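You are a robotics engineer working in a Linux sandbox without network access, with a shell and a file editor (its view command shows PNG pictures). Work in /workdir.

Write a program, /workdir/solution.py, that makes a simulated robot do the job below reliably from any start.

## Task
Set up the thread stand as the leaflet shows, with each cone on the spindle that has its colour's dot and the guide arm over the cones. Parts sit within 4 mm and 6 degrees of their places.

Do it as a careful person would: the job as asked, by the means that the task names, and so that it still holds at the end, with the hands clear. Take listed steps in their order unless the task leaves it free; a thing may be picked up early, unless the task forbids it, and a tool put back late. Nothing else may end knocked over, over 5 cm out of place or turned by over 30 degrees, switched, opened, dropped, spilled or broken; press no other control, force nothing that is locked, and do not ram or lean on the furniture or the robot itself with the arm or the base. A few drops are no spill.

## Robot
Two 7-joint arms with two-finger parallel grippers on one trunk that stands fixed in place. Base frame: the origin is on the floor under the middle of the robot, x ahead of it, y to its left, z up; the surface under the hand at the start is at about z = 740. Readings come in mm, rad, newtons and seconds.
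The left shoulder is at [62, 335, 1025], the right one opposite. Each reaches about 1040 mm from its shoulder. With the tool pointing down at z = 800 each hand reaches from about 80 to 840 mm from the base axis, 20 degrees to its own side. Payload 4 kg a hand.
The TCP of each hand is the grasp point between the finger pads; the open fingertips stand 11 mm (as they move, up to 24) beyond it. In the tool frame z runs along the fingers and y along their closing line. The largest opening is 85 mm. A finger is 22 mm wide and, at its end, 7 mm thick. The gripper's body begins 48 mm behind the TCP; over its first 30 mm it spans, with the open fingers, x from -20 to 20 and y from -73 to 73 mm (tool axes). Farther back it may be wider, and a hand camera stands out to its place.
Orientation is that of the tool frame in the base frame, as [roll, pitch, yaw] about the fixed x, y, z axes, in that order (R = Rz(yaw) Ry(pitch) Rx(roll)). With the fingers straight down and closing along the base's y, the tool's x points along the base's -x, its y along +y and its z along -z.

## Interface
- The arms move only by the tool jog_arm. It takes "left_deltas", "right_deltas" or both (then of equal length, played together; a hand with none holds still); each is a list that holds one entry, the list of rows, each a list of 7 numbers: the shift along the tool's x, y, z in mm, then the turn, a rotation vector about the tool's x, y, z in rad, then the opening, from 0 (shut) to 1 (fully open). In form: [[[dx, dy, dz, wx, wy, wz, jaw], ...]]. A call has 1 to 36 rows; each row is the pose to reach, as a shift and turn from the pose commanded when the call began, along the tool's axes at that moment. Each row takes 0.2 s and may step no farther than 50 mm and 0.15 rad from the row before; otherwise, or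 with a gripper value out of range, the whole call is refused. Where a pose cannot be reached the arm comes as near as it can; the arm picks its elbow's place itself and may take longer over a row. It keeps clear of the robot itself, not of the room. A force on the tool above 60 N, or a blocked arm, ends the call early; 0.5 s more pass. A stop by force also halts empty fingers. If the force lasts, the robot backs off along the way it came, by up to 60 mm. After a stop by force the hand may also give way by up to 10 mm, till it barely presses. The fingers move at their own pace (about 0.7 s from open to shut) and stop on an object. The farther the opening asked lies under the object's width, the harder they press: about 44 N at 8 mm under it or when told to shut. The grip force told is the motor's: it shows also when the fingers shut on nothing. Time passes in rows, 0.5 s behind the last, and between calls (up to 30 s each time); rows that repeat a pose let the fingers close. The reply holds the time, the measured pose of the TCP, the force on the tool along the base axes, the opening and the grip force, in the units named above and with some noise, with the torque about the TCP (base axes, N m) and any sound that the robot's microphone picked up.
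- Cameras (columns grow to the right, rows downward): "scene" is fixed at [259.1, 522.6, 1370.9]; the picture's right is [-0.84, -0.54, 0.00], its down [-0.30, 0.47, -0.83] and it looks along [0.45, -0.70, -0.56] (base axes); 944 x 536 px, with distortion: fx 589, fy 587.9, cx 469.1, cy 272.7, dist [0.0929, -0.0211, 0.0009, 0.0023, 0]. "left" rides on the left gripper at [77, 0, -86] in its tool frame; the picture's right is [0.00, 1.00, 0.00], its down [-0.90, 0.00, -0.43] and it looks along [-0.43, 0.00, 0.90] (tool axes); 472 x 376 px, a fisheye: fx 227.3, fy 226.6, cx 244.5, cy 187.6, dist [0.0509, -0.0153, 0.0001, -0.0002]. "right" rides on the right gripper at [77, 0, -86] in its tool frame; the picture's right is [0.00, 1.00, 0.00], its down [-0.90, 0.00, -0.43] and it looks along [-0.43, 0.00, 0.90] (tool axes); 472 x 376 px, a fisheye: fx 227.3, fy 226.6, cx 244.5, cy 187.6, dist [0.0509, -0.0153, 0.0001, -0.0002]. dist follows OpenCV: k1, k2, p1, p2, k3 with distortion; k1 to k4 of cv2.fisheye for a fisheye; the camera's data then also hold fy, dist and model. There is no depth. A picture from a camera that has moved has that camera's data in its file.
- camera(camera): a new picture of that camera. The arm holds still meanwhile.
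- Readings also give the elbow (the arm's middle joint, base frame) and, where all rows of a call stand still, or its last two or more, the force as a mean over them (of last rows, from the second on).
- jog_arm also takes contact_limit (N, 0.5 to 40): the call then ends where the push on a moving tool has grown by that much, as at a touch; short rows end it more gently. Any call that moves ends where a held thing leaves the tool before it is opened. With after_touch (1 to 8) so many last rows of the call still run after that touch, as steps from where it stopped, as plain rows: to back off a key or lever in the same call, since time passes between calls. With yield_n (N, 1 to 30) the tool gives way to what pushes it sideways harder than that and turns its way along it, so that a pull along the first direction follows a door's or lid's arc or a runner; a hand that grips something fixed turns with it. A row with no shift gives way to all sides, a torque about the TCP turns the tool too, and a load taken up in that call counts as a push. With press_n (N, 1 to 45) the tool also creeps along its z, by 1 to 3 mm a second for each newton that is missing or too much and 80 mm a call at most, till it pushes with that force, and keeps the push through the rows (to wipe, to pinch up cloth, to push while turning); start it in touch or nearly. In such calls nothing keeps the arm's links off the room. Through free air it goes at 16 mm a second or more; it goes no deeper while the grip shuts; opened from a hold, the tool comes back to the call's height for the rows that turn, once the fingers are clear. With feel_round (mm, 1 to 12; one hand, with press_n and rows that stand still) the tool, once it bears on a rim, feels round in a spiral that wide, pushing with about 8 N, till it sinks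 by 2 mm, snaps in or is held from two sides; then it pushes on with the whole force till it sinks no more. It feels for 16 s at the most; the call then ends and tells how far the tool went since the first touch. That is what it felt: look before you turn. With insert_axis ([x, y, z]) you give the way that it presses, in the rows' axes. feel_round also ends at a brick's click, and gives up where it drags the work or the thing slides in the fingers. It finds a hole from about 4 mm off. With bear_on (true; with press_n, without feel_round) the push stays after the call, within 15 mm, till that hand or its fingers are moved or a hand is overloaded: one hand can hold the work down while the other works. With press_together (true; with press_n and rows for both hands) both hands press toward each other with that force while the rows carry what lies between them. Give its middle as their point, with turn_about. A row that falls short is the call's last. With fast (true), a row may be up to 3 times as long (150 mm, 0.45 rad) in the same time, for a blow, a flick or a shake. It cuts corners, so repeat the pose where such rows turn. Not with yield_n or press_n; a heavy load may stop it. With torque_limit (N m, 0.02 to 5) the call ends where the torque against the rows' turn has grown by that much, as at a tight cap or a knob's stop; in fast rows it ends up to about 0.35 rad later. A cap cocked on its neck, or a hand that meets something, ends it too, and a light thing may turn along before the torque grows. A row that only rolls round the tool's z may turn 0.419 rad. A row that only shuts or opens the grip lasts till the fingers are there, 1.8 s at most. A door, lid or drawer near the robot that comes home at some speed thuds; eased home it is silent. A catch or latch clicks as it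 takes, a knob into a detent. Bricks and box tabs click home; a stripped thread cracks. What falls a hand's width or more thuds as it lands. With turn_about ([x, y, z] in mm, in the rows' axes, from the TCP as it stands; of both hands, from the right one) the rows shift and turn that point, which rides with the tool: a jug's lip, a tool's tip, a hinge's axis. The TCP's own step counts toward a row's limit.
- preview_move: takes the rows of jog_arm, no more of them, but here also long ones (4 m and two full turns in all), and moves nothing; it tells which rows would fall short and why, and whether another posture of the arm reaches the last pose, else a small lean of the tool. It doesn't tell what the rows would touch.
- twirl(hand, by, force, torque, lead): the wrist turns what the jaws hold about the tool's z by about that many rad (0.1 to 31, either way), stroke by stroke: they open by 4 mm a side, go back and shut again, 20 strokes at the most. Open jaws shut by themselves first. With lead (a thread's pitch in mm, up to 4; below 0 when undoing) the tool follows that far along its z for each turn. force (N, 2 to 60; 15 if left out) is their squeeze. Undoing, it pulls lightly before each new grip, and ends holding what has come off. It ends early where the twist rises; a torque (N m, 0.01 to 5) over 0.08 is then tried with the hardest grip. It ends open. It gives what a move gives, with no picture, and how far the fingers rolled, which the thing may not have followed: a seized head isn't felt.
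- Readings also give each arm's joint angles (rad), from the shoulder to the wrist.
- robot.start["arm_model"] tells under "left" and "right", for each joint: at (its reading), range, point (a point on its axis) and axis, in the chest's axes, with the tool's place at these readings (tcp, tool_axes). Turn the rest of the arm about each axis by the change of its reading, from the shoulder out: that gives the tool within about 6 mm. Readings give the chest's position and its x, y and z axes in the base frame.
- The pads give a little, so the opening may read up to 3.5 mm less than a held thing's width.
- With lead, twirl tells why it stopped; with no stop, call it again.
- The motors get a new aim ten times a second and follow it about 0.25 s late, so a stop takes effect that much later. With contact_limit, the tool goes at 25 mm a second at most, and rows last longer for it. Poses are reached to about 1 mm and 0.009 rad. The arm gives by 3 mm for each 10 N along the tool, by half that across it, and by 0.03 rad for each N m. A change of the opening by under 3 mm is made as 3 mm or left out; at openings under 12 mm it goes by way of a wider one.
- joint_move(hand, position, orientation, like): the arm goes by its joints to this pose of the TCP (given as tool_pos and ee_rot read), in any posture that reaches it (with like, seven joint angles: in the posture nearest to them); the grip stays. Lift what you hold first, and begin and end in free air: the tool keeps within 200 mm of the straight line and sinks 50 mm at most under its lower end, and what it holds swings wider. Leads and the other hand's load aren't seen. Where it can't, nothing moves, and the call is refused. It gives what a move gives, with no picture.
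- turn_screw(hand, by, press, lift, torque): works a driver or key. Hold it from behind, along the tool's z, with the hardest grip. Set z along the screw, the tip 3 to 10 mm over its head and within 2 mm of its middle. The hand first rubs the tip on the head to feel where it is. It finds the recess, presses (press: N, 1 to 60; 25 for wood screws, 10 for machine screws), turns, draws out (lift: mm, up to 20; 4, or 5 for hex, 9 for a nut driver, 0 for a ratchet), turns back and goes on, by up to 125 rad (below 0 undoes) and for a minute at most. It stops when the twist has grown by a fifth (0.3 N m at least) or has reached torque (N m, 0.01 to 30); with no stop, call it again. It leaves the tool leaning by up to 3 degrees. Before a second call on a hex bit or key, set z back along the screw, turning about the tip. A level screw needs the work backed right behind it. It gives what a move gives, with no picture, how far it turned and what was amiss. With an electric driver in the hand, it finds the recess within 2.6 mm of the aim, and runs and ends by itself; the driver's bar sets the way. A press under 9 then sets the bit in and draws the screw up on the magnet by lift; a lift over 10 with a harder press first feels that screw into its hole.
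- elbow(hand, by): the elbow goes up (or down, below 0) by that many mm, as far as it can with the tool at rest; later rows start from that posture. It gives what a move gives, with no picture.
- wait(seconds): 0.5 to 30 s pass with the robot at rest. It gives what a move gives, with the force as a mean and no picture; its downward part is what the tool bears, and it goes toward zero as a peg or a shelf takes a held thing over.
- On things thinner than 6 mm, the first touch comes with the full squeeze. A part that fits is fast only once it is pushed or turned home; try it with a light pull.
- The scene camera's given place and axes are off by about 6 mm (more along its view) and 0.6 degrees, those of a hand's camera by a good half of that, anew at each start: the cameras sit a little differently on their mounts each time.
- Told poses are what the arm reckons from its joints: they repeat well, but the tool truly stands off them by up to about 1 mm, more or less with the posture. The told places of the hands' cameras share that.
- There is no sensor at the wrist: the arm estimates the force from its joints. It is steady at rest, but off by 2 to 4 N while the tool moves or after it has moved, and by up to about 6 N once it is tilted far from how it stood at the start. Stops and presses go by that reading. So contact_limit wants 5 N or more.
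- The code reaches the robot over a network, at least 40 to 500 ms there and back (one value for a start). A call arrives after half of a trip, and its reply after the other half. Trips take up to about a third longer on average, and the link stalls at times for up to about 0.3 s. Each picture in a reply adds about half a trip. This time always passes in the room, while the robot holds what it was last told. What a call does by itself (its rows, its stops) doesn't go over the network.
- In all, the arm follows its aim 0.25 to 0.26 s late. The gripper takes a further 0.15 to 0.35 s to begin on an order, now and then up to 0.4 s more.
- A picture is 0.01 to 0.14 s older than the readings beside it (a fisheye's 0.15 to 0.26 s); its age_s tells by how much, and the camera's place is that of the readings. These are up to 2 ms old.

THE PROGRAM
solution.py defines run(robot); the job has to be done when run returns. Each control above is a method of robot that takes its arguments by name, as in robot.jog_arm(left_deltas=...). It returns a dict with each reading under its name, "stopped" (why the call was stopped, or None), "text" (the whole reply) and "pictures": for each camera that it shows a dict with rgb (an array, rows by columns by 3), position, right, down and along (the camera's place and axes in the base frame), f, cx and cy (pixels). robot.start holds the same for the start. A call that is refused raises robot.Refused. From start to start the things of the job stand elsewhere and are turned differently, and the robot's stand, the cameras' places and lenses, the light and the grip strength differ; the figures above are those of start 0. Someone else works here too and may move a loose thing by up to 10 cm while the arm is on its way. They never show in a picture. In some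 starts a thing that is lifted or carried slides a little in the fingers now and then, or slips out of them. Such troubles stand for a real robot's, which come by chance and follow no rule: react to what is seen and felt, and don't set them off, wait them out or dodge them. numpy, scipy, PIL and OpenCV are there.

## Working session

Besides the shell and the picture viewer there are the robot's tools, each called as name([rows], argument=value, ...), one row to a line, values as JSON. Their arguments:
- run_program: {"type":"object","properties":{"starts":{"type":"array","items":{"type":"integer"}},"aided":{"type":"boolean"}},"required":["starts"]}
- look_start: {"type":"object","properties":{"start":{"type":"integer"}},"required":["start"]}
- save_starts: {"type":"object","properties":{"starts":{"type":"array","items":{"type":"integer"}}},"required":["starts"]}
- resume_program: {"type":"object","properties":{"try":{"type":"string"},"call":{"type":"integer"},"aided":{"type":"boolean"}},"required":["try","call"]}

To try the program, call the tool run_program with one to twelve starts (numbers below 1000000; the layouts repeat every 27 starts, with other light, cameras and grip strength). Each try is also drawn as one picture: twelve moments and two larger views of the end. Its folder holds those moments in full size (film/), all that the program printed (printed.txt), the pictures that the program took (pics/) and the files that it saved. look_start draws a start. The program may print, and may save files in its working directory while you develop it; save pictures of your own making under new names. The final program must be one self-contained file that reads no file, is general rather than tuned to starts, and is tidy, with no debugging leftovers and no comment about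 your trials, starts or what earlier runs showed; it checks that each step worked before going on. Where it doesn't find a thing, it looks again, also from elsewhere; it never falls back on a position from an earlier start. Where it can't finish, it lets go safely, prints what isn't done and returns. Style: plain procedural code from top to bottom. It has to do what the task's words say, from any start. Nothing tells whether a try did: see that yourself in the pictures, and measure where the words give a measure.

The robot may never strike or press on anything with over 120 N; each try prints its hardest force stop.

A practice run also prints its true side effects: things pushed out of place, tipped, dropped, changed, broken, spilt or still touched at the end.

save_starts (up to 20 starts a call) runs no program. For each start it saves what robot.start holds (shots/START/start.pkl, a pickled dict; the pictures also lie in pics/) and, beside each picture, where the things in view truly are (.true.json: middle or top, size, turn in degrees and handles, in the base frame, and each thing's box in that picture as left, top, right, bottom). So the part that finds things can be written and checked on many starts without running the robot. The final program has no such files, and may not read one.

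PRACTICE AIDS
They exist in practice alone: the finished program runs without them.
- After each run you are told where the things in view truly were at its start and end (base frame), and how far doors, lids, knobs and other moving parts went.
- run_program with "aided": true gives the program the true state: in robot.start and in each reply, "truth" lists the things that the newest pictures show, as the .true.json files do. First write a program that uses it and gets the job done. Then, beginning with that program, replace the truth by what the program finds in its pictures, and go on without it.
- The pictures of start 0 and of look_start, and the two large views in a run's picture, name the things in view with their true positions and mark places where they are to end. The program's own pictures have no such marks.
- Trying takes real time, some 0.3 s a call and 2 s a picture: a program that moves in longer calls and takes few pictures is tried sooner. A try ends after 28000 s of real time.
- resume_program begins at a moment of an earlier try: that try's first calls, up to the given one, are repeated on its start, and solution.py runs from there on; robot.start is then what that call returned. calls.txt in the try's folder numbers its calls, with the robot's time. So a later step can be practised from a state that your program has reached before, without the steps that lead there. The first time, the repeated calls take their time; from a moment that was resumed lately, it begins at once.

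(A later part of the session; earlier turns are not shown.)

```bash
cd /workdir && cat p3_motion.py p4_survey.py
```

```text
# ---------------------------------------------------------------- the arms

UPPER_ARM, FOREARM, WRIST_TO_TCP = 421.0, 314.0, 309.5
LONGEST_REACH = 724.0
SIDE = {"left": 1.0, "right": -1.0}

# Per hand: the commanded pose with its unwound heading and opening, the shoulder, the load.
ARMS = {}
# The newest readings, the things on the table and the height map of everything else.
WORLD = {}


class Trouble(Exception):
    """A step did not go as planned."""


def other_hand(hand):
    return "right" if hand == "left" else "left"


def wrapped(degrees):
    return (degrees + 180.0) % 360.0 - 180.0


def tool_axes(heading, lean):
    """The tool pointing down with its camera toward a heading, and leaning that way."""
    return spin("z", heading) @ spin("y", -lean) @ np.diag([1.0, -1.0, -1.0])


def heading_of(R):
    return float(np.degrees(np.arctan2(R[0, 1], -R[1, 1])))


def bearing(hand, p):
    way = p - ARMS[hand]["shoulder"]
    return float(np.degrees(np.arctan2(way[1], way[0])))


def pose_for(hand, p, R):
    """A pose with its heading unwound to the turn that the wrist can make there."""
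    ahead = bearing(hand, p)
    return {"p": np.array(p, float), "R": R, "heading": ahead + wrapped(heading_of(R) - ahead)}


def shifted(pose, way):
    return {"p": pose["p"] + way, "R": pose["R"], "heading": pose["heading"]}


def measured(hand):
    """The hand as the newest readings tell it."""
    reply = WORLD["reply"]
    R = Rotation.from_euler("xyz", reply[hand + "_ee_rot"]).as_matrix()
    heading, gap = ARMS[hand]["heading"], reply[hand + "_finger_gap"]
    return {
        "p": np.array(reply[hand + "_tool_pos"], float),
        "R": R,
        "heading": heading + wrapped(heading_of(R) - heading),
        "gap": gap,
        "shape": hand_shape(gap),
    }


def wake_up(robot):
    WORLD.update(reply=robot.start, loose=[], placed=[], stand=None, heights=None, lost_at=None)
    WORLD["scene camera"] = np.array(robot.start["pictures"]["scene"]["position"])
    for hand in HANDS:
        shoulder = np.add(robot.start["chest position"], robot.start["arm_model"][hand]["point"][0]) * [1, 1, 0]
        shoulder[2] = robot.start["chest position"][2]
        heading = -180.0 * SIDE[hand] * np.sign(robot.start[hand + "_joint angles"][6])
        ARMS[hand] = {"heading": heading, "opening": 85.0, "shoulder": shoulder, "load": None}
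        adopt_pose(hand)


def adopt_pose(hand):
    now = measured(hand)
    ARMS[hand].update(p=now["p"], R=now["R"], heading=now["heading"])


def rows_for(hand, poses, opening):
    """The rows of jog_arm that lead through some poses."""
    arm, rows, last = ARMS[hand], [], np.zeros(3)
    for pose in poses:
        turn = Rotation.from_matrix(arm["R"].T @ pose["R"]).as_rotvec()
        size = np.linalg.norm(turn)
        if size > 1e-6:
            turn = min((turn, turn * (1 - 2 * np.pi / size)), key=lambda t: np.linalg.norm(t - last))
        rows.append([float(x) for x in (*(arm["R"].T @ (pose["p"] - arm["p"])), *turn, np.clip(opening / 85.0, 0, 1))])
        last = turn
    return rows


def follow(robot, hand, poses, opening=None, rest=1, **options):
    """Moves a hand through closely spaced poses. Returns why it was stopped, or None."""
    arm = ARMS[hand]
    if opening is not None:
        arm["opening"] = opening
    poses = list(poses) + [poses[-1]] * rest
    while poses:
        count = 1
        while count < min(36, len(poses)) and np.linalg.norm(turn_of(arm["R"].T @ poses[count]["R"])) < 120:
            count += 1
        rows, goal, poses = rows_for(hand, poses[:count], arm["opening"]), poses[count - 1], poses[count:]
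        WORLD["reply"] = robot.jog_arm(**{hand + "_deltas": [rows]}, **options)
        arm.update(p=goal["p"], R=goal["R"], heading=goal["heading"])
        now, stopped = measured(hand), WORLD["reply"]["stopped"]
        astray = np.linalg.norm(now["p"] - goal["p"]) > 5 or np.linalg.norm(turn_of(now["R"] @ goal["R"].T)) > 2
        if stopped or astray:
            adopt_pose(hand)
            return stopped or "the arm fell short"
    return None


def sweep(a, b, step=42.0, turn=6.5, ease=True):
    """Closely spaced poses from a to b, turning about the vertical by the change of heading."""
    yaw = b["heading"] - a["heading"]
    rest = turn_of(a["R"].T @ spin("z", -yaw) @ b["R"])
    span = max(np.linalg.norm(b["p"] - a["p"]) / step, (abs(yaw) + 0.6 * np.linalg.norm(rest)) / turn, np.linalg.norm(rest) / turn)
    count = int(np.ceil(span * (1.25 if ease else 1.0) + (1.0 if ease and span > 0.1 else 1e-6)))
    shares = np.arange(1, count + 1) / count
    if ease:
        shares = 0.6 * shares + 0.2 * (1 - np.cos(np.pi * shares))
    return [
        {
            "p": a["p"] + s * (b["p"] - a["p"]),
            "R": spin("z", s * yaw) @ a["R"] @ turned(s * rest),
            "heading": a["heading"] + s * yaw,
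        }
        for s in shares
    ]


def nudge(robot, hand, way, opening=None, rest=1, step=42.0, **options):
    """A straight move by so many mm in the base frame."""
    arm = ARMS[hand]
    return follow(robot, hand, sweep(arm, shifted(arm, way), step, ease=not options), opening, rest, **options)


def settle_at(robot, hand, pose, tolerance=0.5):
    """Corrects the commanded pose till the measured one is at a nearby pose."""
    arm = ARMS[hand]
    for _ in range(3):
        now = measured(hand)
        way, turn = pose["p"] - now["p"], pose["R"] @ now["R"].T
        if np.linalg.norm(way[:2]) < tolerance and abs(way[2]) < 1.5 and np.linalg.norm(turn_of(turn)) < 0.4:
            return
        goal = {"p": arm["p"] + way, "R": turn @ arm["R"], "heading": arm["heading"] + wrapped(heading_of(turn @ arm["R"]) - arm["heading"])}
        insist(follow(robot, hand, sweep(arm, goal, 15.0, 3.0), rest=2))


def insist(stopped):
    if stopped:
        raise Trouble(stopped)


def set_opening(robot, hand, opening):
    return follow(robot, hand, [shifted(ARMS[hand], 0.0)], opening, rest=2)


def strain(hand, p, R):
    """How awkward a pose is for the arm with its elbow up: 0 is easy, inf is out of reach."""
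    way = p - WRIST_TO_TCP * R[:, 2] - ARMS[hand]["shoulder"]
    length = np.linalg.norm(way)
    if not 270 < length < LONGEST_REACH:
        return np.inf
    ahead = way / length
    lateral = np.cross(UP, ahead) / np.linalg.norm(np.cross(UP, ahead))
    drop = np.arccos((length ** 2 + FOREARM ** 2 - UPPER_ARM ** 2) / (2 * length * FOREARM))
    forearm = np.cos(drop) * ahead - np.sin(drop) * np.cross(ahead, lateral)
    bend = angle_between(forearm, R[:, 2])
    roll = abs(np.degrees(np.arctan2(R[:, 2] @ lateral, R[:, 2] @ np.cross(lateral, forearm))))
    twist = abs(np.degrees(np.arctan2(forearm @ R[:, 1], forearm @ R[:, 0])))
    swing = abs(wrapped(heading_of(R) - bearing(hand, p)))
    headroom = np.linalg.norm(ARMS[hand]["shoulder"] + way - FOREARM * forearm - WORLD["scene camera"])
    if bend > 112 or swing > 168 or headroom < 120:
        return np.inf
    excess = [(length - 690) / 25, (330 - length) / 30, (32 - bend) / 14, (bend - 95) / 12, (roll - 70) / 45]
    excess += [(twist - 130) / 20, (swing - 130) / 25, (220 - headroom) / 40]
    return float((np.maximum(excess, 0) ** 2).sum() + (swing / 200) ** 2 + ((length - 520) / 350) ** 2)


def within_reach(hand, pose):
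    """The pose, drawn toward the shoulder if the arm is too short for it."""
    way = pose["p"] - WRIST_TO_TCP * pose["R"][:, 2] - ARMS[hand]["shoulder"]
    level = np.hypot(way[0], way[1])
    spare = np.sqrt(max((LONGEST_REACH + 2) ** 2 - way[2] ** 2, 1.0)) - level
    return shifted(pose, min(spare, 0.0) * way * [1, 1, 0] / level)


def carried(pose, load):
    """The held thing as it stands when the tool has a pose."""
    return dict(load["thing"], p=to_world(pose, load["p"]), R=pose["R"] @ load["R"], was=load["thing"])


def hold_of(pose, thing):
    """A thing's pose in the frame of the tool."""
    return {"thing": thing.get("was", thing), "p": to_local(pose, thing["p"]), "R": pose["R"].T @ thing["R"]}


def tool_for(hand, load, p, R):
    """The tool pose that gives a held thing a pose."""
    axes = R @ load["R"].T
    return pose_for(hand, p - axes @ load["p"], axes)


def things_about():
    stand = WORLD["stand"]
    return WORLD["loose"] + WORLD["placed"] + ([stand] if stand else [])


def all_parts():
    return WORLD["loose"] + WORLD["placed"] + [arm["load"]["thing"] for arm in ARMS.values() if arm["load"]]


def hand_and_load(hand):
    now, load = measured(hand), ARMS[hand]["load"]
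    return [now] + ([carried(now, load)] if load else [])


def obstacles_for(hand, but=None):
    return [t for t in things_about() if t is not but] + hand_and_load(other_hand(hand))


def clearance(body, obstacles, horizon=30.0):
    """The least distance of a hand or thing from some things and from what the height map holds."""
    skin = to_world(body, body["shape"]["skin"])
    least = horizon
    if WORLD["heights"] is not None:
        i = np.clip((skin[:, 0] - MAP_X[0]) / CELL, 0, len(MAP_X) - 1).astype(int)
        j = np.clip((skin[:, 1] - MAP_Y[0]) / CELL, 0, len(MAP_Y) - 1).astype(int)
        heights = WORLD["heights"][i, j]
        least = min(least, np.where(heights > 0, skin[:, 2] - TABLE - heights + 10, horizon).min())
    low, high = skin.min(0) - horizon, skin.max(0) + horizon
    for thing in obstacles:
        points = to_world(thing, thing["shape"]["skin"])
        if least > 0 and (points.max(0) > low).all() and (points.min(0) < high).all():
            least = distance_to(body, points, distance_to(thing, skin, least))
    return least


def room_at(pose, opening, load, obstacles):
    """The clearance of a hand and its load at a pose, the table included."""
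    bodies = [dict(pose, shape=hand_shape(opening))] + ([carried(pose, load)] if load else [])
    above = min(to_world(body, body["shape"]["skin"])[:, 2].min() for body in bodies) - TABLE
    return min([above] + [clearance(body, obstacles) for body in bodies])


def route(hand, start, goal, opening, load, obstacles, margin=20.0):
    """Poses that lead up, across and down to a goal, at the lowest height that is clear.

    An empty hand crosses above the height of a cone, in case one has been moved into its way.
    """
    for rise in (0, 20, 40, 60, 85, 110, 140, 180, 230, 290):
        height = max(start["p"][2], goal["p"][2], TABLE if load else TABLE + 155.0) + rise
        first, last = (within_reach(hand, shifted(end, UP * (height - end["p"][2]))) for end in (start, goal))
        across = [within_reach(hand, pose) for pose in sweep(first, last)]
        if all(room_at(pose, opening, load, obstacles) >= margin for pose in sweep(first, last, 25.0, 12.0, False) + [first] + across[1::3]):
            up = sweep(start, first) if np.linalg.norm(first["p"] - start["p"]) > 0.5 else []
            down = sweep(last, goal) if np.linalg.norm(last["p"] - goal["p"]) > 0.5 else []
            return up + across + down
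    return None


def feasible(robot, hand, poses):
    """Whether the arm, from its present posture, can follow a path."""
    keep = np.unique(np.linspace(0, len(poses) - 1, min(len(poses), 36)).round().astype(int))
    try:
        reply = robot.preview_move(**{hand + "_deltas": [rows_for(hand, [poses[k] for k in keep], ARMS[hand]["opening"])]})
    except robot.Refused:
        return False
    return "would fall short" not in reply["text"] or "would fall short: none" in reply["text"]


def travel(robot, hand, goal, opening=None, but=None, margin=20.0):
    """Takes a hand, with what it holds, to a pose by a clear way."""
    arm = ARMS[hand]
    width = measured(hand)["gap"] if opening is None else opening
    path = route(hand, arm, goal, width, arm["load"], obstacles_for(hand, but), margin)
    if path is None:
        raise Trouble(f"no clear way for the {hand} hand")
    insist(follow(robot, hand, path, opening, rest=2))


def photograph(robot, hand):
    picture = robot.camera(camera=hand)["pictures"][hand]
    return make_view(picture, hand, measured(hand), hand_and_load(other_hand(hand))[:1])


def park_pose(hand):
    return pose_for(hand, [450.0, 400.0 * SIDE[hand], 1030.0], tool_axes(0, 0))


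def park(robot, hand):
    """Takes a hand out of the way and gives its arm an easy posture. Returns whether it had to move."""
    arm, goal = ARMS[hand], park_pose(hand)
    away = np.linalg.norm(arm["p"] - goal["p"]) > 5 or np.linalg.norm(turn_of(arm["R"] @ goal["R"].T)) > 3
    if away:
        try:
            travel(robot, hand, goal, 85.0)
        except Trouble:
            if arm["p"][2] < 1000:
                raise
    joints = WORLD["reply"][hand + "_joint angles"]
    if joints[5] < 0.3 or abs(joints[2]) > 0.7 or abs(joints[4]) > 1.0 or np.linalg.norm(arm["p"] - goal["p"]) > 5:
        angles = Rotation.from_matrix(goal["R"]).as_euler("xyz")
        easy = [-0.18, 0.25, 0.0, 1.65, 0.0, 1.25, -0.18]
        WORLD["reply"] = robot.joint_move(hand=hand, position=goal["p"].tolist(), orientation=angles.tolist(), like=easy)
        arm["heading"] = goal["heading"]
        adopt_pose(hand)
    return away


# ---------------------------------------------------------------- looking over the table


def look_from(robot, hand, point, heading, height, leans=(10, 20, 0, 30)):
    """Takes a picture of a point from above, with the camera toward a heading. None if it can't."""
    options = []
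    inward = (ARMS[hand]["shoulder"] - point) * [1, 1, 0]
    inward /= np.linalg.norm(inward)
    for (rank, lean), back in itertools.product(enumerate(leans), (0, 40, 80, 120, 170)):
        R = tool_axes(heading, lean)
        eye, along = R @ [77.0, 0.0, -86.0], R @ [-0.5, 0.0, 0.87]
        p = point + along * (TABLE + height + eye[2] - point[2]) / along[2] - eye + back * inward
        options.append((strain(hand, p, R) + 0.2 * rank + back / 60, pose_for(hand, p, R)))
    for cost, pose in sorted(options, key=lambda option: option[0])[:4]:
        path = route(hand, ARMS[hand], pose, 85.0, None, obstacles_for(hand)) if cost < 6 else None
        if path and room_at(pose, 85.0, None, obstacles_for(hand)) >= 20 and feasible(robot, hand, path):
            follow(robot, hand, path, 85.0)
            return photograph(robot, hand)
    return None


def sweep_table(robot):
    """Pictures of the whole work area from both hands, which end parked."""
    views = []
    for hand in HANDS:
        for x, y, heading, lean in ((520, 340, -90, 0), (650, 380, 0, 18), (450, 400, 0, 0)):
            pose = pose_for(hand, [x, y * SIDE[hand], 1030.0], tool_axes(heading * SIDE[hand], lean))
            travel(robot, hand, pose, 85.0)
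            views.append(photograph(robot, hand))
        park(robot, hand)
    for hand in HANDS:
        for x, y, heading, lean in ((640, 90, 0, 18), (400, 70, 0, 0)):
            pose = pose_for(hand, [x, y * SIDE[hand], 1030.0], tool_axes(heading * SIDE[hand], lean))
            travel(robot, hand, pose, 85.0)
            views.append(photograph(robot, hand))
        park(robot, hand)
    return views


def calibrate(robot, views):
    """Finds the stand, and from all sides of it learns how the hand cameras sit on their mounts."""
    for view in views:
        view["slack"] = MOUNT_SLACK
    found = find("stand", "plain", views)
    if not found:
        raise Trouble("the stand is not to be seen")
    stand, close = found[0], []
    for hand in HANDS:
        centre = to_world(stand, [0, 0, PLATE_TOP])
        for turn, leans in ((70, (15, 5, 25)), (0, (25, 15, 35)), (-70, (15, 25, 5)), (-140, (0, -10, 10, -20))):
            close.append(look_from(robot, hand, centre, bearing(hand, centre) + turn * SIDE[hand], 190, leans))
        park(robot, hand)
    for view in views:
        del view["slack"]
    views += [view for view in close if view]
    refine([stand], views, reaches=(12, 8, 5, 3), calibrate=True)
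    WORLD["stand"] = stand


def missed_parts():
    """The kind, tone and number of the parts whose place is not known."""
    counts = [(kind, tone, n - sum((t["kind"], t["tone"]) == (kind, tone) for t in all_parts())) for kind, tone, n in KIT]
    return [entry for entry in counts if entry[2] > 0]


def find_parts(views, near=None):
    """Adds to the loose parts those that are still missed and that the views show."""
    for kind, tone, count in missed_parts():
        WORLD["loose"] += find(kind, tone, views, things_about(), count, near, 260.0)


def lose(thing):
    """Forgets where a thing is, and notes where to begin the search for it."""
    WORLD["lost_at"] = thing["p"]
    for group in ("loose", "placed"):
        WORLD[group] = [t for t in WORLD[group] if t is not thing]


def drop_vanished(view, blockers):
    for thing in [t for t in WORLD["loose"] if vanished(t, view, blockers)]:
        print(f"A {thing['kind']} is no longer where it was.")
        lose(thing)


def map_table(views):
    """Notes where the table is bare, and how high the other things on it may stand."""
    masked = []
    for view in views:
        cover = np.zeros(view["free"].shape, np.uint8)
        for thing in things_about() + view["others"]:
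            for body in thing["shape"]["bodies"]:
                points = to_world(thing, body)
                if ((points - view["p"]) @ view["R"][:, 2]).min() > 0:
                    cv2.fillConvexPoly(cover, cv2.convexHull(project(view, points).round().astype(np.int32)), 1)
        masked.append(dict(view, free=view["free"] * (1 - cv2.dilate(cover, np.ones((9, 9), np.uint8)))))
    _, seen, wood = top_map(masked, "wood", 0.0)
    covered = seen & (wood < 0.5) & (np.cumsum(wood > 0.5, 0) > 8)
    covered = cv2.morphologyEx(covered.astype(np.uint8), cv2.MORPH_OPEN, np.ones((5, 5), np.uint8))
    solid = cv2.morphologyEx(covered, cv2.MORPH_CLOSE, np.ones((21, 21), np.uint8))
    broad = cv2.morphologyEx(solid, cv2.MORPH_OPEN, np.ones((15, 45), np.uint8))
    leaning = np.zeros(broad.shape, np.float32)
    for i in range(1, len(leaning)):
        goes_on = (broad[i] > 0) | ((leaning[i - 1] > 0) & ((solid[i] > 0) | ~seen[i]))
        leaning[i] = goes_on * np.minimum(leaning[i - 1] + 1.9 * CELL, 300.0)
    _, labels = cv2.connectedComponents((leaning > 0).astype(np.uint8))
    leaning *= np.isin(labels, labels[MAP_X > 950])
    WORLD["heights"] = cv2.dilate(np.maximum(np.float32(60.0) * covered, leaning), np.ones((5, 5), np.uint8))
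    WORLD["bare"] = (np.cumsum(wood > 0.5, 0) > 8) & (WORLD["heights"] == 0)


def survey(robot):
    """Calibrates the cameras and finds the stand, its parts and what else stands on the table."""
    views = [make_view(robot.start["pictures"][h], h, measured(h), [measured(other_hand(h))]) for h in HANDS]
    views += sweep_table(robot)
    calibrate(robot, views)
    find_parts(views)
    refine(things_about(), views, calibrate=True)
    map_table(views)
    tones = dot_tones(WORLD["stand"], views, WORLD["loose"])
    order = max(itertools.permutations(range(3)), key=lambda order: tones[range(3), order].sum())
    WORLD["dots"] = [COLOURS[k] for k in order]


def move_stand(seen):
    """Gives the stand, and the parts on it, the pose in which it was seen."""
    stand = WORLD["stand"]
    for part in WORLD["placed"]:
        part.update(p=to_world(seen, to_local(stand, part["p"])), R=seen["R"] @ stand["R"].T @ part["R"])
    stand.update(p=seen["p"], R=seen["R"])


def see_stand(views, blockers=()):
    """Fits the stand to some views. Returns whether they bear it out."""
    stand = WORLD["stand"]
    level = spin("z", np.degrees(np.arctan2(stand["R"][1, 0], stand["R"][0, 0])))
    seen = dict(stand, p=np.r_[stand["p"][:2], TABLE], R=level, slack=SEEN_STAND, was=stand)
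    seen = best_fit(seen, views, things_about() + list(blockers))
    print("   stand", seen["p"] - stand["p"], turn_of(seen["R"] @ stand["R"].T)[2].round(2), round(seen["fit"], 2), seen["support"], file=DBG)  # dbg
    if seen["fit"] > 0.6:
        move_stand(seen)
    return seen["fit"] > 0.6


def views_of(robot, point, turns, height=200.0):
    """Pictures of a place from several sides, taken by the nearer hand."""
    hand = min(HANDS, key=lambda h: np.linalg.norm(ARMS[h]["shoulder"] - point))
    park(robot, other_hand(hand))
    views = [look_from(robot, hand, point, bearing(hand, point) + turn * SIDE[hand], height) for turn in turns]
    return [view for view in views if view]


def find_stand_again(robot):
    """Looks at the stand from above and, if it has been moved, seeks it on the whole table."""
    stand = WORLD["stand"]
    views = views_of(robot, stand["p"], (50, -50), 260.0)
    if views and see_stand(views):
        return views
    views += sweep_table(robot)
    for found in find("stand", "plain", views, WORLD["loose"]):
        move_stand(dict(found, R=max((found["R"], found["R"] @ spin("z", 180)), key=lambda R: np.trace(R.T @ stand["R"]))))
    if not see_stand(views):
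        raise Trouble("the stand is not to be seen")
    return views


def search(robot):
    """Seeks the missed parts: first round the place where one was lost, then on the whole table."""
    near, views = WORLD["lost_at"], []
    if near is not None:
        near = np.r_[near[:2], TABLE]
        views = views_of(robot, near, (60, 0, -60))
        if views:
            find_parts(views, near)
    if missed_parts():
        views += sweep_table(robot) + views_of(robot, WORLD["stand"]["p"], (70, -70))
        for view in views:
            drop_vanished(view, things_about())
        find_parts(views)
    WORLD["lost_at"] = None
    print("   found", [(t["kind"], t["p"].round(), t["R"][2, 2].round(1), round(t["score"], 2), round(t["fit"], 2)) for t in WORLD["loose"][-1:]], "missed", missed_parts(), len(WORLD["spy"].log))  # dbg
```

```bash
cd /workdir && cat p5_plan.py
```

```text
# ---------------------------------------------------------------- choosing grasps

ROUND = ("dish", "holder", "cone")
PAD_HALF = 11.0
CAP_DEPTH = 20.0

# For each kind: the height of its origin when it is seated, and how far above that it comes free.
SEATS = {
    "dish": (PLATE_TOP, 70.0),
    "holder": (PLATE_TOP + 4.0, 66.0),
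    "cone": (PLATE_TOP + 4.0, 66.0),
    "mast": (PLATE_TOP + MAST_HALF, 30.0),
    "guide": (PLATE_TOP + 2 * MAST_HALF - CAP_DEPTH, CAP_DEPTH),
}

# For each kind: its width where it is taken, the height of that place when it stands upright,
# and how far along its axis that place is when it lies.
GRIPS = {
    "dish": (58.0, 1.5, 0.0),
    "holder": (31.0, 20.0, 26.0),
    "cone": (43.0, 68.0, 60.0),
    "mast": (12.0, 0.0, 55.0),
    "guide": (21.0, 10.5, 0.0),
}

# The turns that leave each kind as good as it was.
SYMMETRIES = {kind: [spin("z", yaw) for yaw in range(0, 360, 15)] for kind in ROUND}
SYMMETRIES["mast"] = [spin("z", yaw) @ spin("x", flip) for yaw in range(0, 360, 90) for flip in (0, 180)]
SYMMETRIES["guide"] = [np.eye(3)]


def seat_of(kind, slot):
    """Where a part belongs on the stand."""
    stand = WORLD["stand"]
    place = [SPINDLE_X[slot], SPINDLE_Y] if kind in ROUND else [0.0, SOCKET_Y]
    seat = make_thing(kind, to_world(stand, place + [SEATS[kind][0]]), stand["R"])
    masts = [t for t in WORLD["placed"] if t["kind"] == "mast"]
    if kind == "guide" and masts:
        seat["R"] = nearest_turn(masts[0], seat)
        seat["p"] = masts[0]["p"] + seat["R"][:, 2] * (MAST_HALF - CAP_DEPTH)
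    return dict(seat, slot=slot)


def nearest_turn(goal, thing):
    """Of the ways to stand like the goal, the one that is nearest to how a thing stands."""
    if goal["kind"] in ROUND:
        across = np.cross(thing["R"][:, 2], goal["R"][:, 2])
        return turned(across / (np.linalg.norm(across) + 1e-9) * angle_between(thing["R"][:, 2], goal["R"][:, 2])) @ thing["R"]
    return max((goal["R"] @ turn for turn in SYMMETRIES[goal["kind"]]), key=lambda R: np.trace(R.T @ thing["R"]))


def lowest_of(thing):
    return min(to_world(thing, body)[:, 2].min() for body in thing["shape"]["bodies"])


def highest_of(thing):
    return max(to_world(thing, body)[:, 2].max() for body in thing["shape"]["bodies"])


def grasp_pose(hand, thing, heading, lean):
    """The tool pose that takes a resting thing from a heading, with the pads well on it."""
    width, height, along = GRIPS[thing["kind"]]
    axis, floor = thing["R"][:, 2], lowest_of(thing)
    ahead = spin("z", heading)[:, 0] * (1.0 if lean >= 0 else -1.0)
    point, inset = thing["p"], PAD_HALF - 0.2 * abs(lean)
    if abs(axis[2]) < 0.7:
        point = point + axis * along * (-np.sign(axis @ ahead) if thing["kind"] == "mast" else 1.0)
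        low, inset = max(point[2] - 12.0, floor + 1.5), 0.0
    elif thing["kind"] in ("dish", "guide"):
        low = floor + height
    else:
        inset = PAD_HALF - 0.1 * abs(lean)
        low = point[2] + axis[2] * height - inset * np.tan(np.radians(abs(lean)))
    R = tool_axes(heading, lean)
    corner = np.r_[(point - inset * ahead)[:2], low]
    return pose_for(hand, corner - R @ [-PAD_HALF if lean >= 0 else PAD_HALF, 0.0, finger_tip(width)], R)


def ways_to_take(thing):
    """The headings and leans from which a resting thing can be taken, each with its cost."""
    axis = thing["R"][:, 2]
    if abs(axis[2]) < 0.7:
        first = np.degrees(np.arctan2(axis[1], axis[0]))
        return [(first + turn, lean, ((lean - 42) / 20) ** 2) for turn in (0, 180) for lean in (0, 15, 25, 35, 45, 55)]
    if thing["kind"] == "guide":
        first = np.degrees(np.arctan2(thing["R"][1, 0], thing["R"][0, 0]))
        leans = (-40, -30, -20, -10, 0, 10, 20, 27, 34, 41, 48)
        return [(first + turn, lean, ((lean - 8) / 35) ** 2) for turn in range(0, 360, 90) for lean in leans]
    return [(heading, lean, (lean / 35) ** 2) for heading in range(0, 360, 15) for lean in (0, 10, 18, 26, 33, 40)]


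def rough_plans(thing, goal, hands=HANDS):
    """The ways to take a thing and bring it to a goal, the easiest for the arm first."""
    plans, rise = [], UP * (SEATS[thing["kind"]][1] + 25.0)
    for hand in hands:
        strains = {}
        for heading, lean, cost in ways_to_take(thing):
            take = grasp_pose(hand, thing, heading, lean)
            cost += max(strain(hand, take["p"] + way, take["R"]) for way in (0.0, 60.0 * UP))
            load = hold_of(take, thing)
            for turn in SYMMETRIES[thing["kind"]] if cost < 9 else []:
                leave = tool_for(hand, load, goal["p"], goal["R"] @ turn)
                if leave["R"][2, 2] > -0.25 or abs(leave["R"][2, 1]) > 0.3:
                    continue
                key = (hand, *np.round(leave["R"][:, [0, 2]].ravel(), 2), round(leave["p"][2]))
                if key not in strains:
                    strains[key] = max(strain(hand, leave["p"] + way, leave["R"]) for way in (0.0, rise))
                total = cost + strains[key] + abs(leave["heading"] - take["heading"]) / 300
                if total < 12:
                    plans.append({"cost": total, "hand": hand, "heading": heading, "lean": lean, "take": take, "leave": leave, "load": load, "key": key})
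    return sorted(plans, key=lambda plan: plan["cost"])


def tightness(pose, width, obstacles, rises):
    """The cost of coming down to a pose among obstacles, and the opening to do it with."""
    options = []
    for slack, extra in ((16.0, 0.0), (9.0, 1.0)):
        bodies = [dict(shifted(pose, UP * rise), shape=hand_shape(width + slack)) for rise in rises]
        room = min(clearance(body, obstacles, 14.0) for body in bodies)
        if lowest_of(bodies[0]) < TABLE + 1.0:
            room = 0.0
        options.append((extra + ((14.0 - room) / 6) ** 2 if room >= 2.5 else np.inf, width + slack))
        if room > 9:
            break
    return min(options)


def make_plans(thing, goal, hands=HANDS, count=6):
    """The best few ways to take a thing and bring it to a goal without touching anything else."""
    width, obstacles = GRIPS[thing["kind"]][0], [t for t in things_about() if t is not thing and t is not thing.get("was")]
    known, plans = {}, []
    for plan in rough_plans(thing, goal, hands):
        if len(plans) >= count and plan["cost"] > plans[count - 1]["cost"]:
            break
        key = (plan["hand"], plan["heading"], plan["lean"])
        if key not in known:
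            known[key] = tightness(plan["take"], width, obstacles, (0.0, 30.0))
        if known[key][0] < np.inf and plan["key"] not in known:
            known[plan["key"]] = tightness(plan["leave"], width, obstacles, (0.0, 30.0, 60.0))
        if known[key][0] < np.inf and known[plan["key"]][0] < np.inf:
            (first, opening), (second, release) = known[key], known[plan["key"]]
            plans.append(dict(plan, cost=plan["cost"] + first + second, opening=opening, release=release, thing=thing, goal=goal))
            plans.sort(key=lambda plan: plan["cost"])
    return plans[:count]


def free_spots(thing, count=4):
    """The roomiest places on the table within easy reach, not counting one thing."""
    free = WORLD["bare"].astype(np.uint8)
    for other in [t for t in things_about() if t is not thing]:
        for body in other["shape"]["bodies"]:
            cells = (to_world(other, body)[:, 1::-1] - [MAP_Y[0], MAP_X[0]]) / CELL
            cv2.fillConvexPoly(free, cv2.convexHull(cells.round().astype(np.int32)), 0)
    room = np.minimum(cv2.distanceTransform(free, cv2.DIST_L2, 5) * CELL, thing["shape"]["radius"] + 60.0)
    merit = room - 0.15 * np.hypot(MAP_X[:, None] - 520.0, 0.4 * MAP_Y[None])
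    spots = []
    for _ in range(count):
        i, j = np.unravel_index(merit.argmax(), merit.shape)
        spots.append(np.array([MAP_X[i], MAP_Y[j]]))
        merit[np.hypot(MAP_X[:, None] - MAP_X[i], MAP_Y[None] - MAP_Y[j]) < 130] = -np.inf
    return spots


def relay_plans(thing, goal):
    """Ways to lay a thing down elsewhere, so that it can be taken from there to a goal."""
    kind, options = thing["kind"], []
    obstacles = [t for t in things_about() if t is not thing]
    middle = thing["shape"]["skin"].min(0) / 2 + thing["shape"]["skin"].max(0) / 2
    for spot, (tilt, height, _, yaws) in itertools.product(free_spots(thing), RESTS[kind]):
        for yaw in range(0, 360, 30) if len(yaws) > 1 else yaws:
            R = spin("z", yaw) @ tilt
            between = dict(thing, p=np.r_[spot - (R @ middle)[:2], TABLE + height], R=R, was=thing)
            if clearance(between, obstacles) > 20:
                legs = [rough_plans(between, goal), rough_plans(thing, between)]
                if all(legs):
                    options.append((legs[0][0]["cost"] + legs[1][0]["cost"], between))
    plans = []
    for _, between in sorted(options, key=lambda option: option[0])[:6]:
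        for onward in make_plans(between, goal, count=1):
            plans += [dict(plan, cost=plan["cost"] + onward["cost"] + 4.0) for plan in make_plans(thing, between, count=2)]
    return plans
```

```bash
cd /workdir && cat p6_steps.py; cat dbg.py build.sh
```

```text
# ---------------------------------------------------------------- taking a part


def look(robot, hand):
    """A picture that is trusted as it is, after a check that the loose things in it are still there."""
    view = photograph(robot, hand)
    view["slack"] = FIXED
    drop_vanished(view, things_about() + hand_and_load(hand)[1:])
    return view


def locate(robot, hand, thing):
    """Brings the pose of a resting thing up to date from a close picture."""
    count = len(WORLD["loose"])
    view = look(robot, hand)
    if len(WORLD["loose"]) < count:
        raise Trouble("something has been moved")
    seen = best_fit(dict(thing, slack=SEEN_ON_TABLE, was=thing), [view], things_about())
    print("   locate", thing["kind"], seen["p"] - thing["p"], round(seen["fit"], 2), seen["support"], len(WORLD["spy"].log) - 1, file=DBG)  # dbg
    if seen["fit"] < 0.4 or seen["support"] < 15:
        lose(thing)
        raise Trouble(f"the {thing['kind']} is not where it was")
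    thing.update(p=np.r_[seen["p"][:2], thing["p"][2]], R=spin("z", turn_of(seen["R"] @ thing["R"].T)[2]) @ thing["R"])


def regrasp_pose(plan):
    """The planned grasp on a thing whose pose is now known better."""
    heading = min((way[0] for way in ways_to_take(plan["thing"])), key=lambda h: abs(wrapped(h - plan["heading"])))
    return grasp_pose(plan["hand"], plan["thing"], heading, plan["lean"])


def pose_above(plan):
    """Where the hand waits over a thing, with its fingertips clear of it."""
    tips = lowest_of(dict(plan["take"], shape=hand_shape(plan["opening"])))
    return shifted(plan["take"], UP * max(highest_of(plan["thing"]) + 22.0 - tips, 30.0))


def still_holds(hand):
    load = ARMS[hand]["load"]
    return load is not None and measured(hand)["gap"] > load["gap"] - 6.0


def see_load(robot, hand, height_known=False):
    """Takes a picture and learns from it how the load sits: it may have slid or swung between the pads."""
    view, now, load = look(robot, hand), measured(hand), ARMS[hand]["load"]
    if not still_holds(hand):
        raise Trouble("the held thing left the tool")
    pivot = {"p": to_world(now, [0.0, 0.0, finger_tip(now["gap"]) - 6.0]), "R": spin("z", now["heading"])}
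    slack = SEEN_IN_HAND * [1, 1, 0.15 if height_known else 1, 1, 1, 1]
    held = best_fit(dict(carried(now, load), slack=slack, pivot=pivot), [view], things_about())
    seen = hold_of(now, held)
    print("   hold", seen["p"] - load["p"], turn_of(seen["R"] @ load["R"].T), round(held["fit"], 2), held["support"], now["gap"], len(WORLD["spy"].log) - 1, file=DBG)  # dbg
    if held["fit"] < 0.5:
        raise Trouble(f"the {held['kind']} has shifted in the fingers")
    load.update(p=seen["p"], R=seen["R"])
    return view


def take(robot, plan):
    """Picks a thing up from where it rests and learns how it sits in the fingers."""
    hand, thing = plan["hand"], plan["thing"]
    arm, width = ARMS[hand], GRIPS[thing["kind"]][0]
    travel(robot, hand, pose_above(plan), plan["opening"], margin=25.0)
    locate(robot, hand, thing)
    pose = regrasp_pose(plan)
    if np.linalg.norm(pose["p"] - plan["take"]["p"]) > 8.0:
        raise Trouble(f"the {thing['kind']} has been moved a little")
    over = shifted(pose, UP * (arm["p"][2] - pose["p"][2]))
    path = sweep(arm, over, 4.0, 1.5, False) + sweep(over, shifted(pose, 4.0 * UP), 5.0, ease=False)
    insist(follow(robot, hand, path, rest=2, contact_limit=7.0))
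    locate(robot, hand, thing)
    pose, now = regrasp_pose(plan), measured(hand)
    if np.linalg.norm((pose["p"] - now["p"])[:2]) > 6.0:
        raise Trouble(f"the {thing['kind']} has been moved a little")
    goal = dict(pose, p=arm["p"] + pose["p"] - now["p"])
    insist(follow(robot, hand, sweep(arm, goal, 2.0, 1.0, False), contact_limit=7.0))
    insist(set_opening(robot, hand, max(width - 14.0, 0.0)))
    now = measured(hand)
    print("   gap", now["gap"], WORLD["reply"][hand + "_gripper_force"], now["p"] - pose["p"], WORLD["reply"][hand + "_contact_force"], file=DBG)  # dbg
    lose(thing)
    if not width - 6.0 < now["gap"] < width + 6.0:
        raise Trouble(f"the fingers did not close on the {thing['kind']}")
    load, planned = hold_of(now, thing), hold_of(pose, thing)
    arm["load"] = dict(planned, p=np.r_[load["p"][0], planned["p"][1], load["p"][2]], gap=now["gap"], home=pose)
    insist(nudge(robot, hand, 12.0 * UP, rest=2, step=6.0))
    see_load(robot, hand)


def let_go(robot, hand, opening):
    """Opens the fingers and draws the hand up clear of what it held, whose pose it returns."""
    arm = ARMS[hand]
    thing = carried(measured(hand), arm["load"])
    del thing["was"]
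    arm["load"], WORLD["lost_at"] = None, thing["p"]
    set_opening(robot, hand, opening)
    tops = [highest_of(t) for t in things_about() + [thing] if np.linalg.norm((t["p"] - thing["p"])[:2]) < 30]
    tips = lowest_of(dict(measured(hand), shape=hand_shape(opening)))
    goal = within_reach(hand, shifted(arm, UP * max(max(tops) + 25.0 - tips, 30.0)))
    insist(follow(robot, hand, sweep(arm, goal, 20.0), rest=2))
    return thing


def put_down(robot, hand, pose, opening):
    """Sets the load down on the table, with the tool at about a pose. Returns how it then rests."""
    arm = ARMS[hand]
    pose = shifted(pose, UP * (TABLE - lowest_of(carried(pose, arm["load"]))))
    travel(robot, hand, shifted(pose, 25.0 * UP), margin=15.0)
    nudge(robot, hand, -26.0 * UP, rest=2, step=2.5, contact_limit=6.0)
    if not still_holds(hand):
        raise Trouble("the held thing left the tool")
    return let_go(robot, hand, opening)


def relay(robot, plan):
    """Lays the held part down at a better place and finds it there."""
    left = put_down(robot, plan["hand"], plan["leave"], plan["release"])
    left.update(p=np.r_[left["p"][:2], plan["goal"]["p"][2]], R=nearest_turn(plan["goal"], left))
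    WORLD["loose"].append(left)
    locate(robot, plan["hand"], left)


# ---------------------------------------------------------------- putting a part on the stand


def height_over(hand, seat):
    return (carried(measured(hand), ARMS[hand]["load"])["p"] - seat["p"])[2]


def line_up(robot, hand, seat, height, height_known=False):
    """Looks at the held part and the stand together and brings the one straight over the other."""
    for _ in range(3):
        view = see_load(robot, hand, height_known)
        held = carried(measured(hand), ARMS[hand]["load"])
        if not see_stand([view], [held]):
            WORLD["stand"]["in doubt"] = True
            raise Trouble("the stand is not where it was")
        if seat["kind"] == "guide":
            see_part(WORLD["placed"][-1], [view], [held])
        seat = seat_of(seat["kind"], seat["slot"])
        pose = tool_for(hand, ARMS[hand]["load"], seat["p"] + height * seat["R"][:, 2], nearest_turn(seat, held))
        error = max(np.linalg.norm(pose["p"] - measured(hand)["p"]), np.linalg.norm(turn_of(pose["R"] @ measured(hand)["R"].T)))
        settle_at(robot, hand, pose)
        print("   lined", round(error, 2), pose["p"] - measured(hand)["p"], turn_of(pose["R"] @ measured(hand)["R"].T), file=DBG)  # dbg
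        if error < 3.0:
            break
    return seat


def lower_onto(robot, hand, seat, spare):
    """Lowers the load toward its seat, slowly where it may touch. Returns its height over the seat."""
    arm, depth = ARMS[hand], height_over(hand, seat) - spare
    gone, poses = 0.0, []
    while gone < depth:
        gone = min(gone + (2.0 if gone < 18.0 or gone > depth - 10.0 else 5.0), depth)
        poses.append(shifted(arm, -gone * seat["R"][:, 2]))
    follow(robot, hand, poses, rest=2, contact_limit=7.0)
    print("   lowered", height_over(hand, seat).round(2), WORLD["reply"][hand + "_contact_force"], file=DBG)  # dbg
    if not still_holds(hand):
        raise Trouble("the held thing left the tool")
    return height_over(hand, seat)


def see_part(part, views, blockers=()):
    """Fits a part on the stand to some views and returns the fit. The mast may lean in its socket."""
    seat = seat_of(part["kind"], part["slot"])
    seen = dict(part, p=seat["p"], R=nearest_turn(seat, part), slack=SEEN_ON_STAND, was=part)
    if part["kind"] == "mast":
        seen.update(slack=SEEN_ON_STAND * [0.2, 0.2, 0.2, 1, 1, 0.5], pivot=dict(seat, p=seat["p"] - 85.0 * UP))
    seen = best_fit(seen, views, things_about() + list(blockers))
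    print("   seen", part["kind"], to_local(WORLD["stand"], seen["p"]), turn_of(WORLD["stand"]["R"].T @ nearest_turn(seen, WORLD["stand"])), round(seen["fit"], 2), seen["support"], len(WORLD["spy"].log) - 1, file=DBG)  # dbg
    if part["kind"] not in ROUND and seen["fit"] > 0.6:
        part.update(p=seen["p"], R=seen["R"])
    return seen


def put_on(robot, plan):
    """Puts the held part on its seat and checks that it is there."""
    hand, kind = plan["hand"], plan["thing"]["kind"]
    arm, seat = ARMS[hand], seat_of(kind, plan["goal"]["slot"])
    load, entry = arm["load"], SEATS[kind][1]
    spare = {"dish": 2.0, "holder": 0.5, "cone": 0.0, "mast": -5.0, "guide": -10.0}[kind]
    travel(robot, hand, tool_for(hand, load, seat["p"] + (entry + 9.0) * UP, nearest_turn(seat, carried(plan["leave"], load))), margin=15.0)
    height_known = False
    for ahead, aside in ((0, 0), (0, 0), (1.3, 0), (-1.3, 0), (0, 1.3), (0, -1.3)):
        seat = line_up(robot, hand, seat, entry + 7.0, height_known)
        if ahead or aside:
            settle_at(robot, hand, shifted(measured(hand), spin("z", arm["heading"]) @ [ahead, aside, 0.0]))
        height = lower_onto(robot, hand, seat, spare)
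        if height < min(entry - 9.0, 12.0):
            break
        print("   touched at", round(height, 1), len(WORLD["spy"].log))  # dbg
        height_known = kind not in ROUND and abs(height - entry) < 7.0
        if height_known:
            load["p"] = load["p"] + (entry - height) * measured(hand)["R"][2]
        insist(nudge(robot, hand, UP * (entry + 7.0 - height_over(hand, seat)), rest=2, step=10.0))
    else:
        raise Trouble(f"the {kind} does not go on")
    left = let_go(robot, hand, plan["release"])
    part = dict(left, p=seat["p"], R=nearest_turn(seat, left), slot=seat["slot"])
    view = look(robot, hand)
    see_stand([view], [part])
    if see_part(part, [view])["fit"] < 0.35:
        raise Trouble(f"the {kind} is not to be seen on its seat")
    WORLD["placed"].append(part)
    WORLD["lost_at"] = None


# ---------------------------------------------------------------- the job

ORDER = ["dish"] * 3 + ["holder"] * 3 + ["cone"] * 3 + ["mast", "guide"]


def whole_path(plan):
    """The main poses of a plan, from where the hand is now."""
    hand = plan["hand"]
    above, rise = pose_above(plan), UP * (SEATS[plan["thing"]["kind"]][1] + 20.0)
    stops = [ARMS[hand], above, plan["take"], above, shifted(plan["leave"], rise), plan["leave"]]
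    return [within_reach(hand, pose) for a, b in zip(stops, stops[1:]) for pose in sweep(a, b, 120.0, 25.0, False)]


def first_feasible(robot, plans):
    """The best plan that the arm can carry out, with the other hand taken out of its way."""
    for rank, plan in enumerate(sorted(plans, key=lambda plan: plan["cost"])[:10]):
        park(robot, other_hand(plan["hand"]))
        if feasible(robot, plan["hand"], whole_path(plan)):
            return plan
        if rank == 0 and park(robot, plan["hand"]) and feasible(robot, plan["hand"], whole_path(plan)):
            return plan
    return None


def install_next(robot, kind):
    """Brings one more part of a kind to its place, or to where it can be taken for that."""
    taken = [part["slot"] for part in WORLD["placed"] if part["kind"] == kind]
    slot = next(slot for slot in (1, 0, 2) if slot not in taken)
    jobs = [(t, seat_of(kind, WORLD["dots"].index(t["tone"]) if kind == "cone" else slot)) for t in WORLD["loose"] if t["kind"] == kind]
    plans = [plan for thing, seat in jobs for plan in make_plans(thing, seat)]
    plan = first_feasible(robot, [plan for plan in plans if plan["cost"] < 7.0])
    if plan is None:
        plans = [plan for plan in plans if plan["cost"] >= 7.0]
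        plan = first_feasible(robot, plans + [plan for thing, seat in jobs for plan in relay_plans(thing, seat)])
    if plan is None:
        raise Trouble(f"there is no way to bring a {kind} to its place")
    print(kind, plan["thing"]["p"], plan["hand"], round(plan["cost"], 1), round(plan["take"]["heading"]), round(plan["leave"]["heading"]), plan["lean"], "slot" in plan["goal"], len(WORLD["spy"].log), file=DBG)  # dbg
    take(robot, plan)
    if "slot" in plan["goal"]:
        put_on(robot, plan)
    else:
        relay(robot, plan)


def free_hand(robot, hand):
    """After a setback: puts back what a hand still holds, opens it and draws it up."""
    arm = ARMS[hand]
    if still_holds(hand):
        try:
            put_down(robot, hand, arm["load"]["home"], arm["load"]["gap"] + 14.0)
        except Trouble as trouble:
            print("Could not put the part back:", trouble)
    if arm["load"]:
        WORLD["lost_at"], arm["load"] = measured(hand)["p"], None
    if arm["p"][2] < TABLE + 280.0:
        set_opening(robot, hand, min(max(arm["opening"], measured(hand)["gap"] + 10.0 * (arm["opening"] < measured(hand)["gap"] - 3)), 85.0))
        follow(robot, hand, sweep(arm, within_reach(hand, shifted(arm, UP * min(TABLE + 280.0 - arm["p"][2], 120.0))), 25.0))


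def next_step(robot):
    """Does the next thing that the job needs. Returns whether the job is done."""
    if WORLD["heights"] is None:
        survey(robot)
    if WORLD["stand"].pop("in doubt", False):
        find_stand_again(robot)
    if len(WORLD["placed"]) == len(ORDER):
        return True
    kind = ORDER[len(WORLD["placed"])]
    if missed_parts() and (WORLD["lost_at"] is not None or not any(t["kind"] == kind for t in WORLD["loose"])):
        search(robot)
    if not any(t["kind"] == kind for t in WORLD["loose"]):
        raise Trouble(f"no {kind} is to be seen")
    install_next(robot, kind)
    return False


def run(robot):
    wake_up(robot)
    setbacks, done = 0, False
    while not done and setbacks < 5:
        count = len(WORLD["placed"])
        try:
            done = next_step(robot)
        except (Trouble, robot.Refused) as trouble:
            print("Setback:", trouble)
            print("   at", len(WORLD["spy"].log), "placed", count)  # dbg
            setbacks += 1
            for hand in HANDS:
                free_hand(robot, hand)
        if len(WORLD["placed"]) > count:
            setbacks = 0
    for hand in HANDS:
        park(robot, hand)
    print("The stand is set up." if done else "Not done: " + ", ".join(ORDER[len(WORLD["placed"]):]))


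# ---- development wrapper
import pickle, time, traceback
_run = run
DBG = open('detail.txt', 'w', buffering=1)
class _Spy:
    def __init__(self, robot):
        self.robot, self.start, self.Refused, self.log = robot, robot.start, robot.Refused, []
    def __getattr__(self, name):
        def call(**kw):
            t0 = time.time()
            try: r = getattr(self.robot, name)(**kw)
            except self.Refused as e:
                self.log.append((name, kw, 'REFUSED '+str(e))); print('REFUSED', name, e); raise
            self.log.append((name, kw, dict(r, wall=(t0, time.time()))))
            if name != 'preview_move' and r.get('stopped'): print('  [%d] stop:' % (len(self.log)-1), r['stopped'].split(': ',1)[-1][:40], file=DBG)
            if name == 'preview_move' and 'every row' not in r['text']: print('  [%d] preview:' % (len(self.log)-1), r['text'][:110], file=DBG)
            if 'heard' in r['text']: print('  [%d]' % (len(self.log)-1), [l for l in r['text'].split('\n') if 'heard' in l])
            return r
        return call
def run(robot):
    np.set_printoptions(precision=2, suppress=True, linewidth=200)
    spy = _Spy(robot); WORLD['spy'] = spy
    try: _run(spy)
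    finally: pickle.dump((dict(robot.start), spy.log), open('log.pkl', 'wb'))
#!/bin/bash
cd /workdir; cat p[1-9]_*.py > body.py
if [ "$1" = final ]; then grep -v '# dbg$' body.py > solution.py; else cat body.py dbg.py > solution.py; fi
python3 -m py_compile solution.py
```

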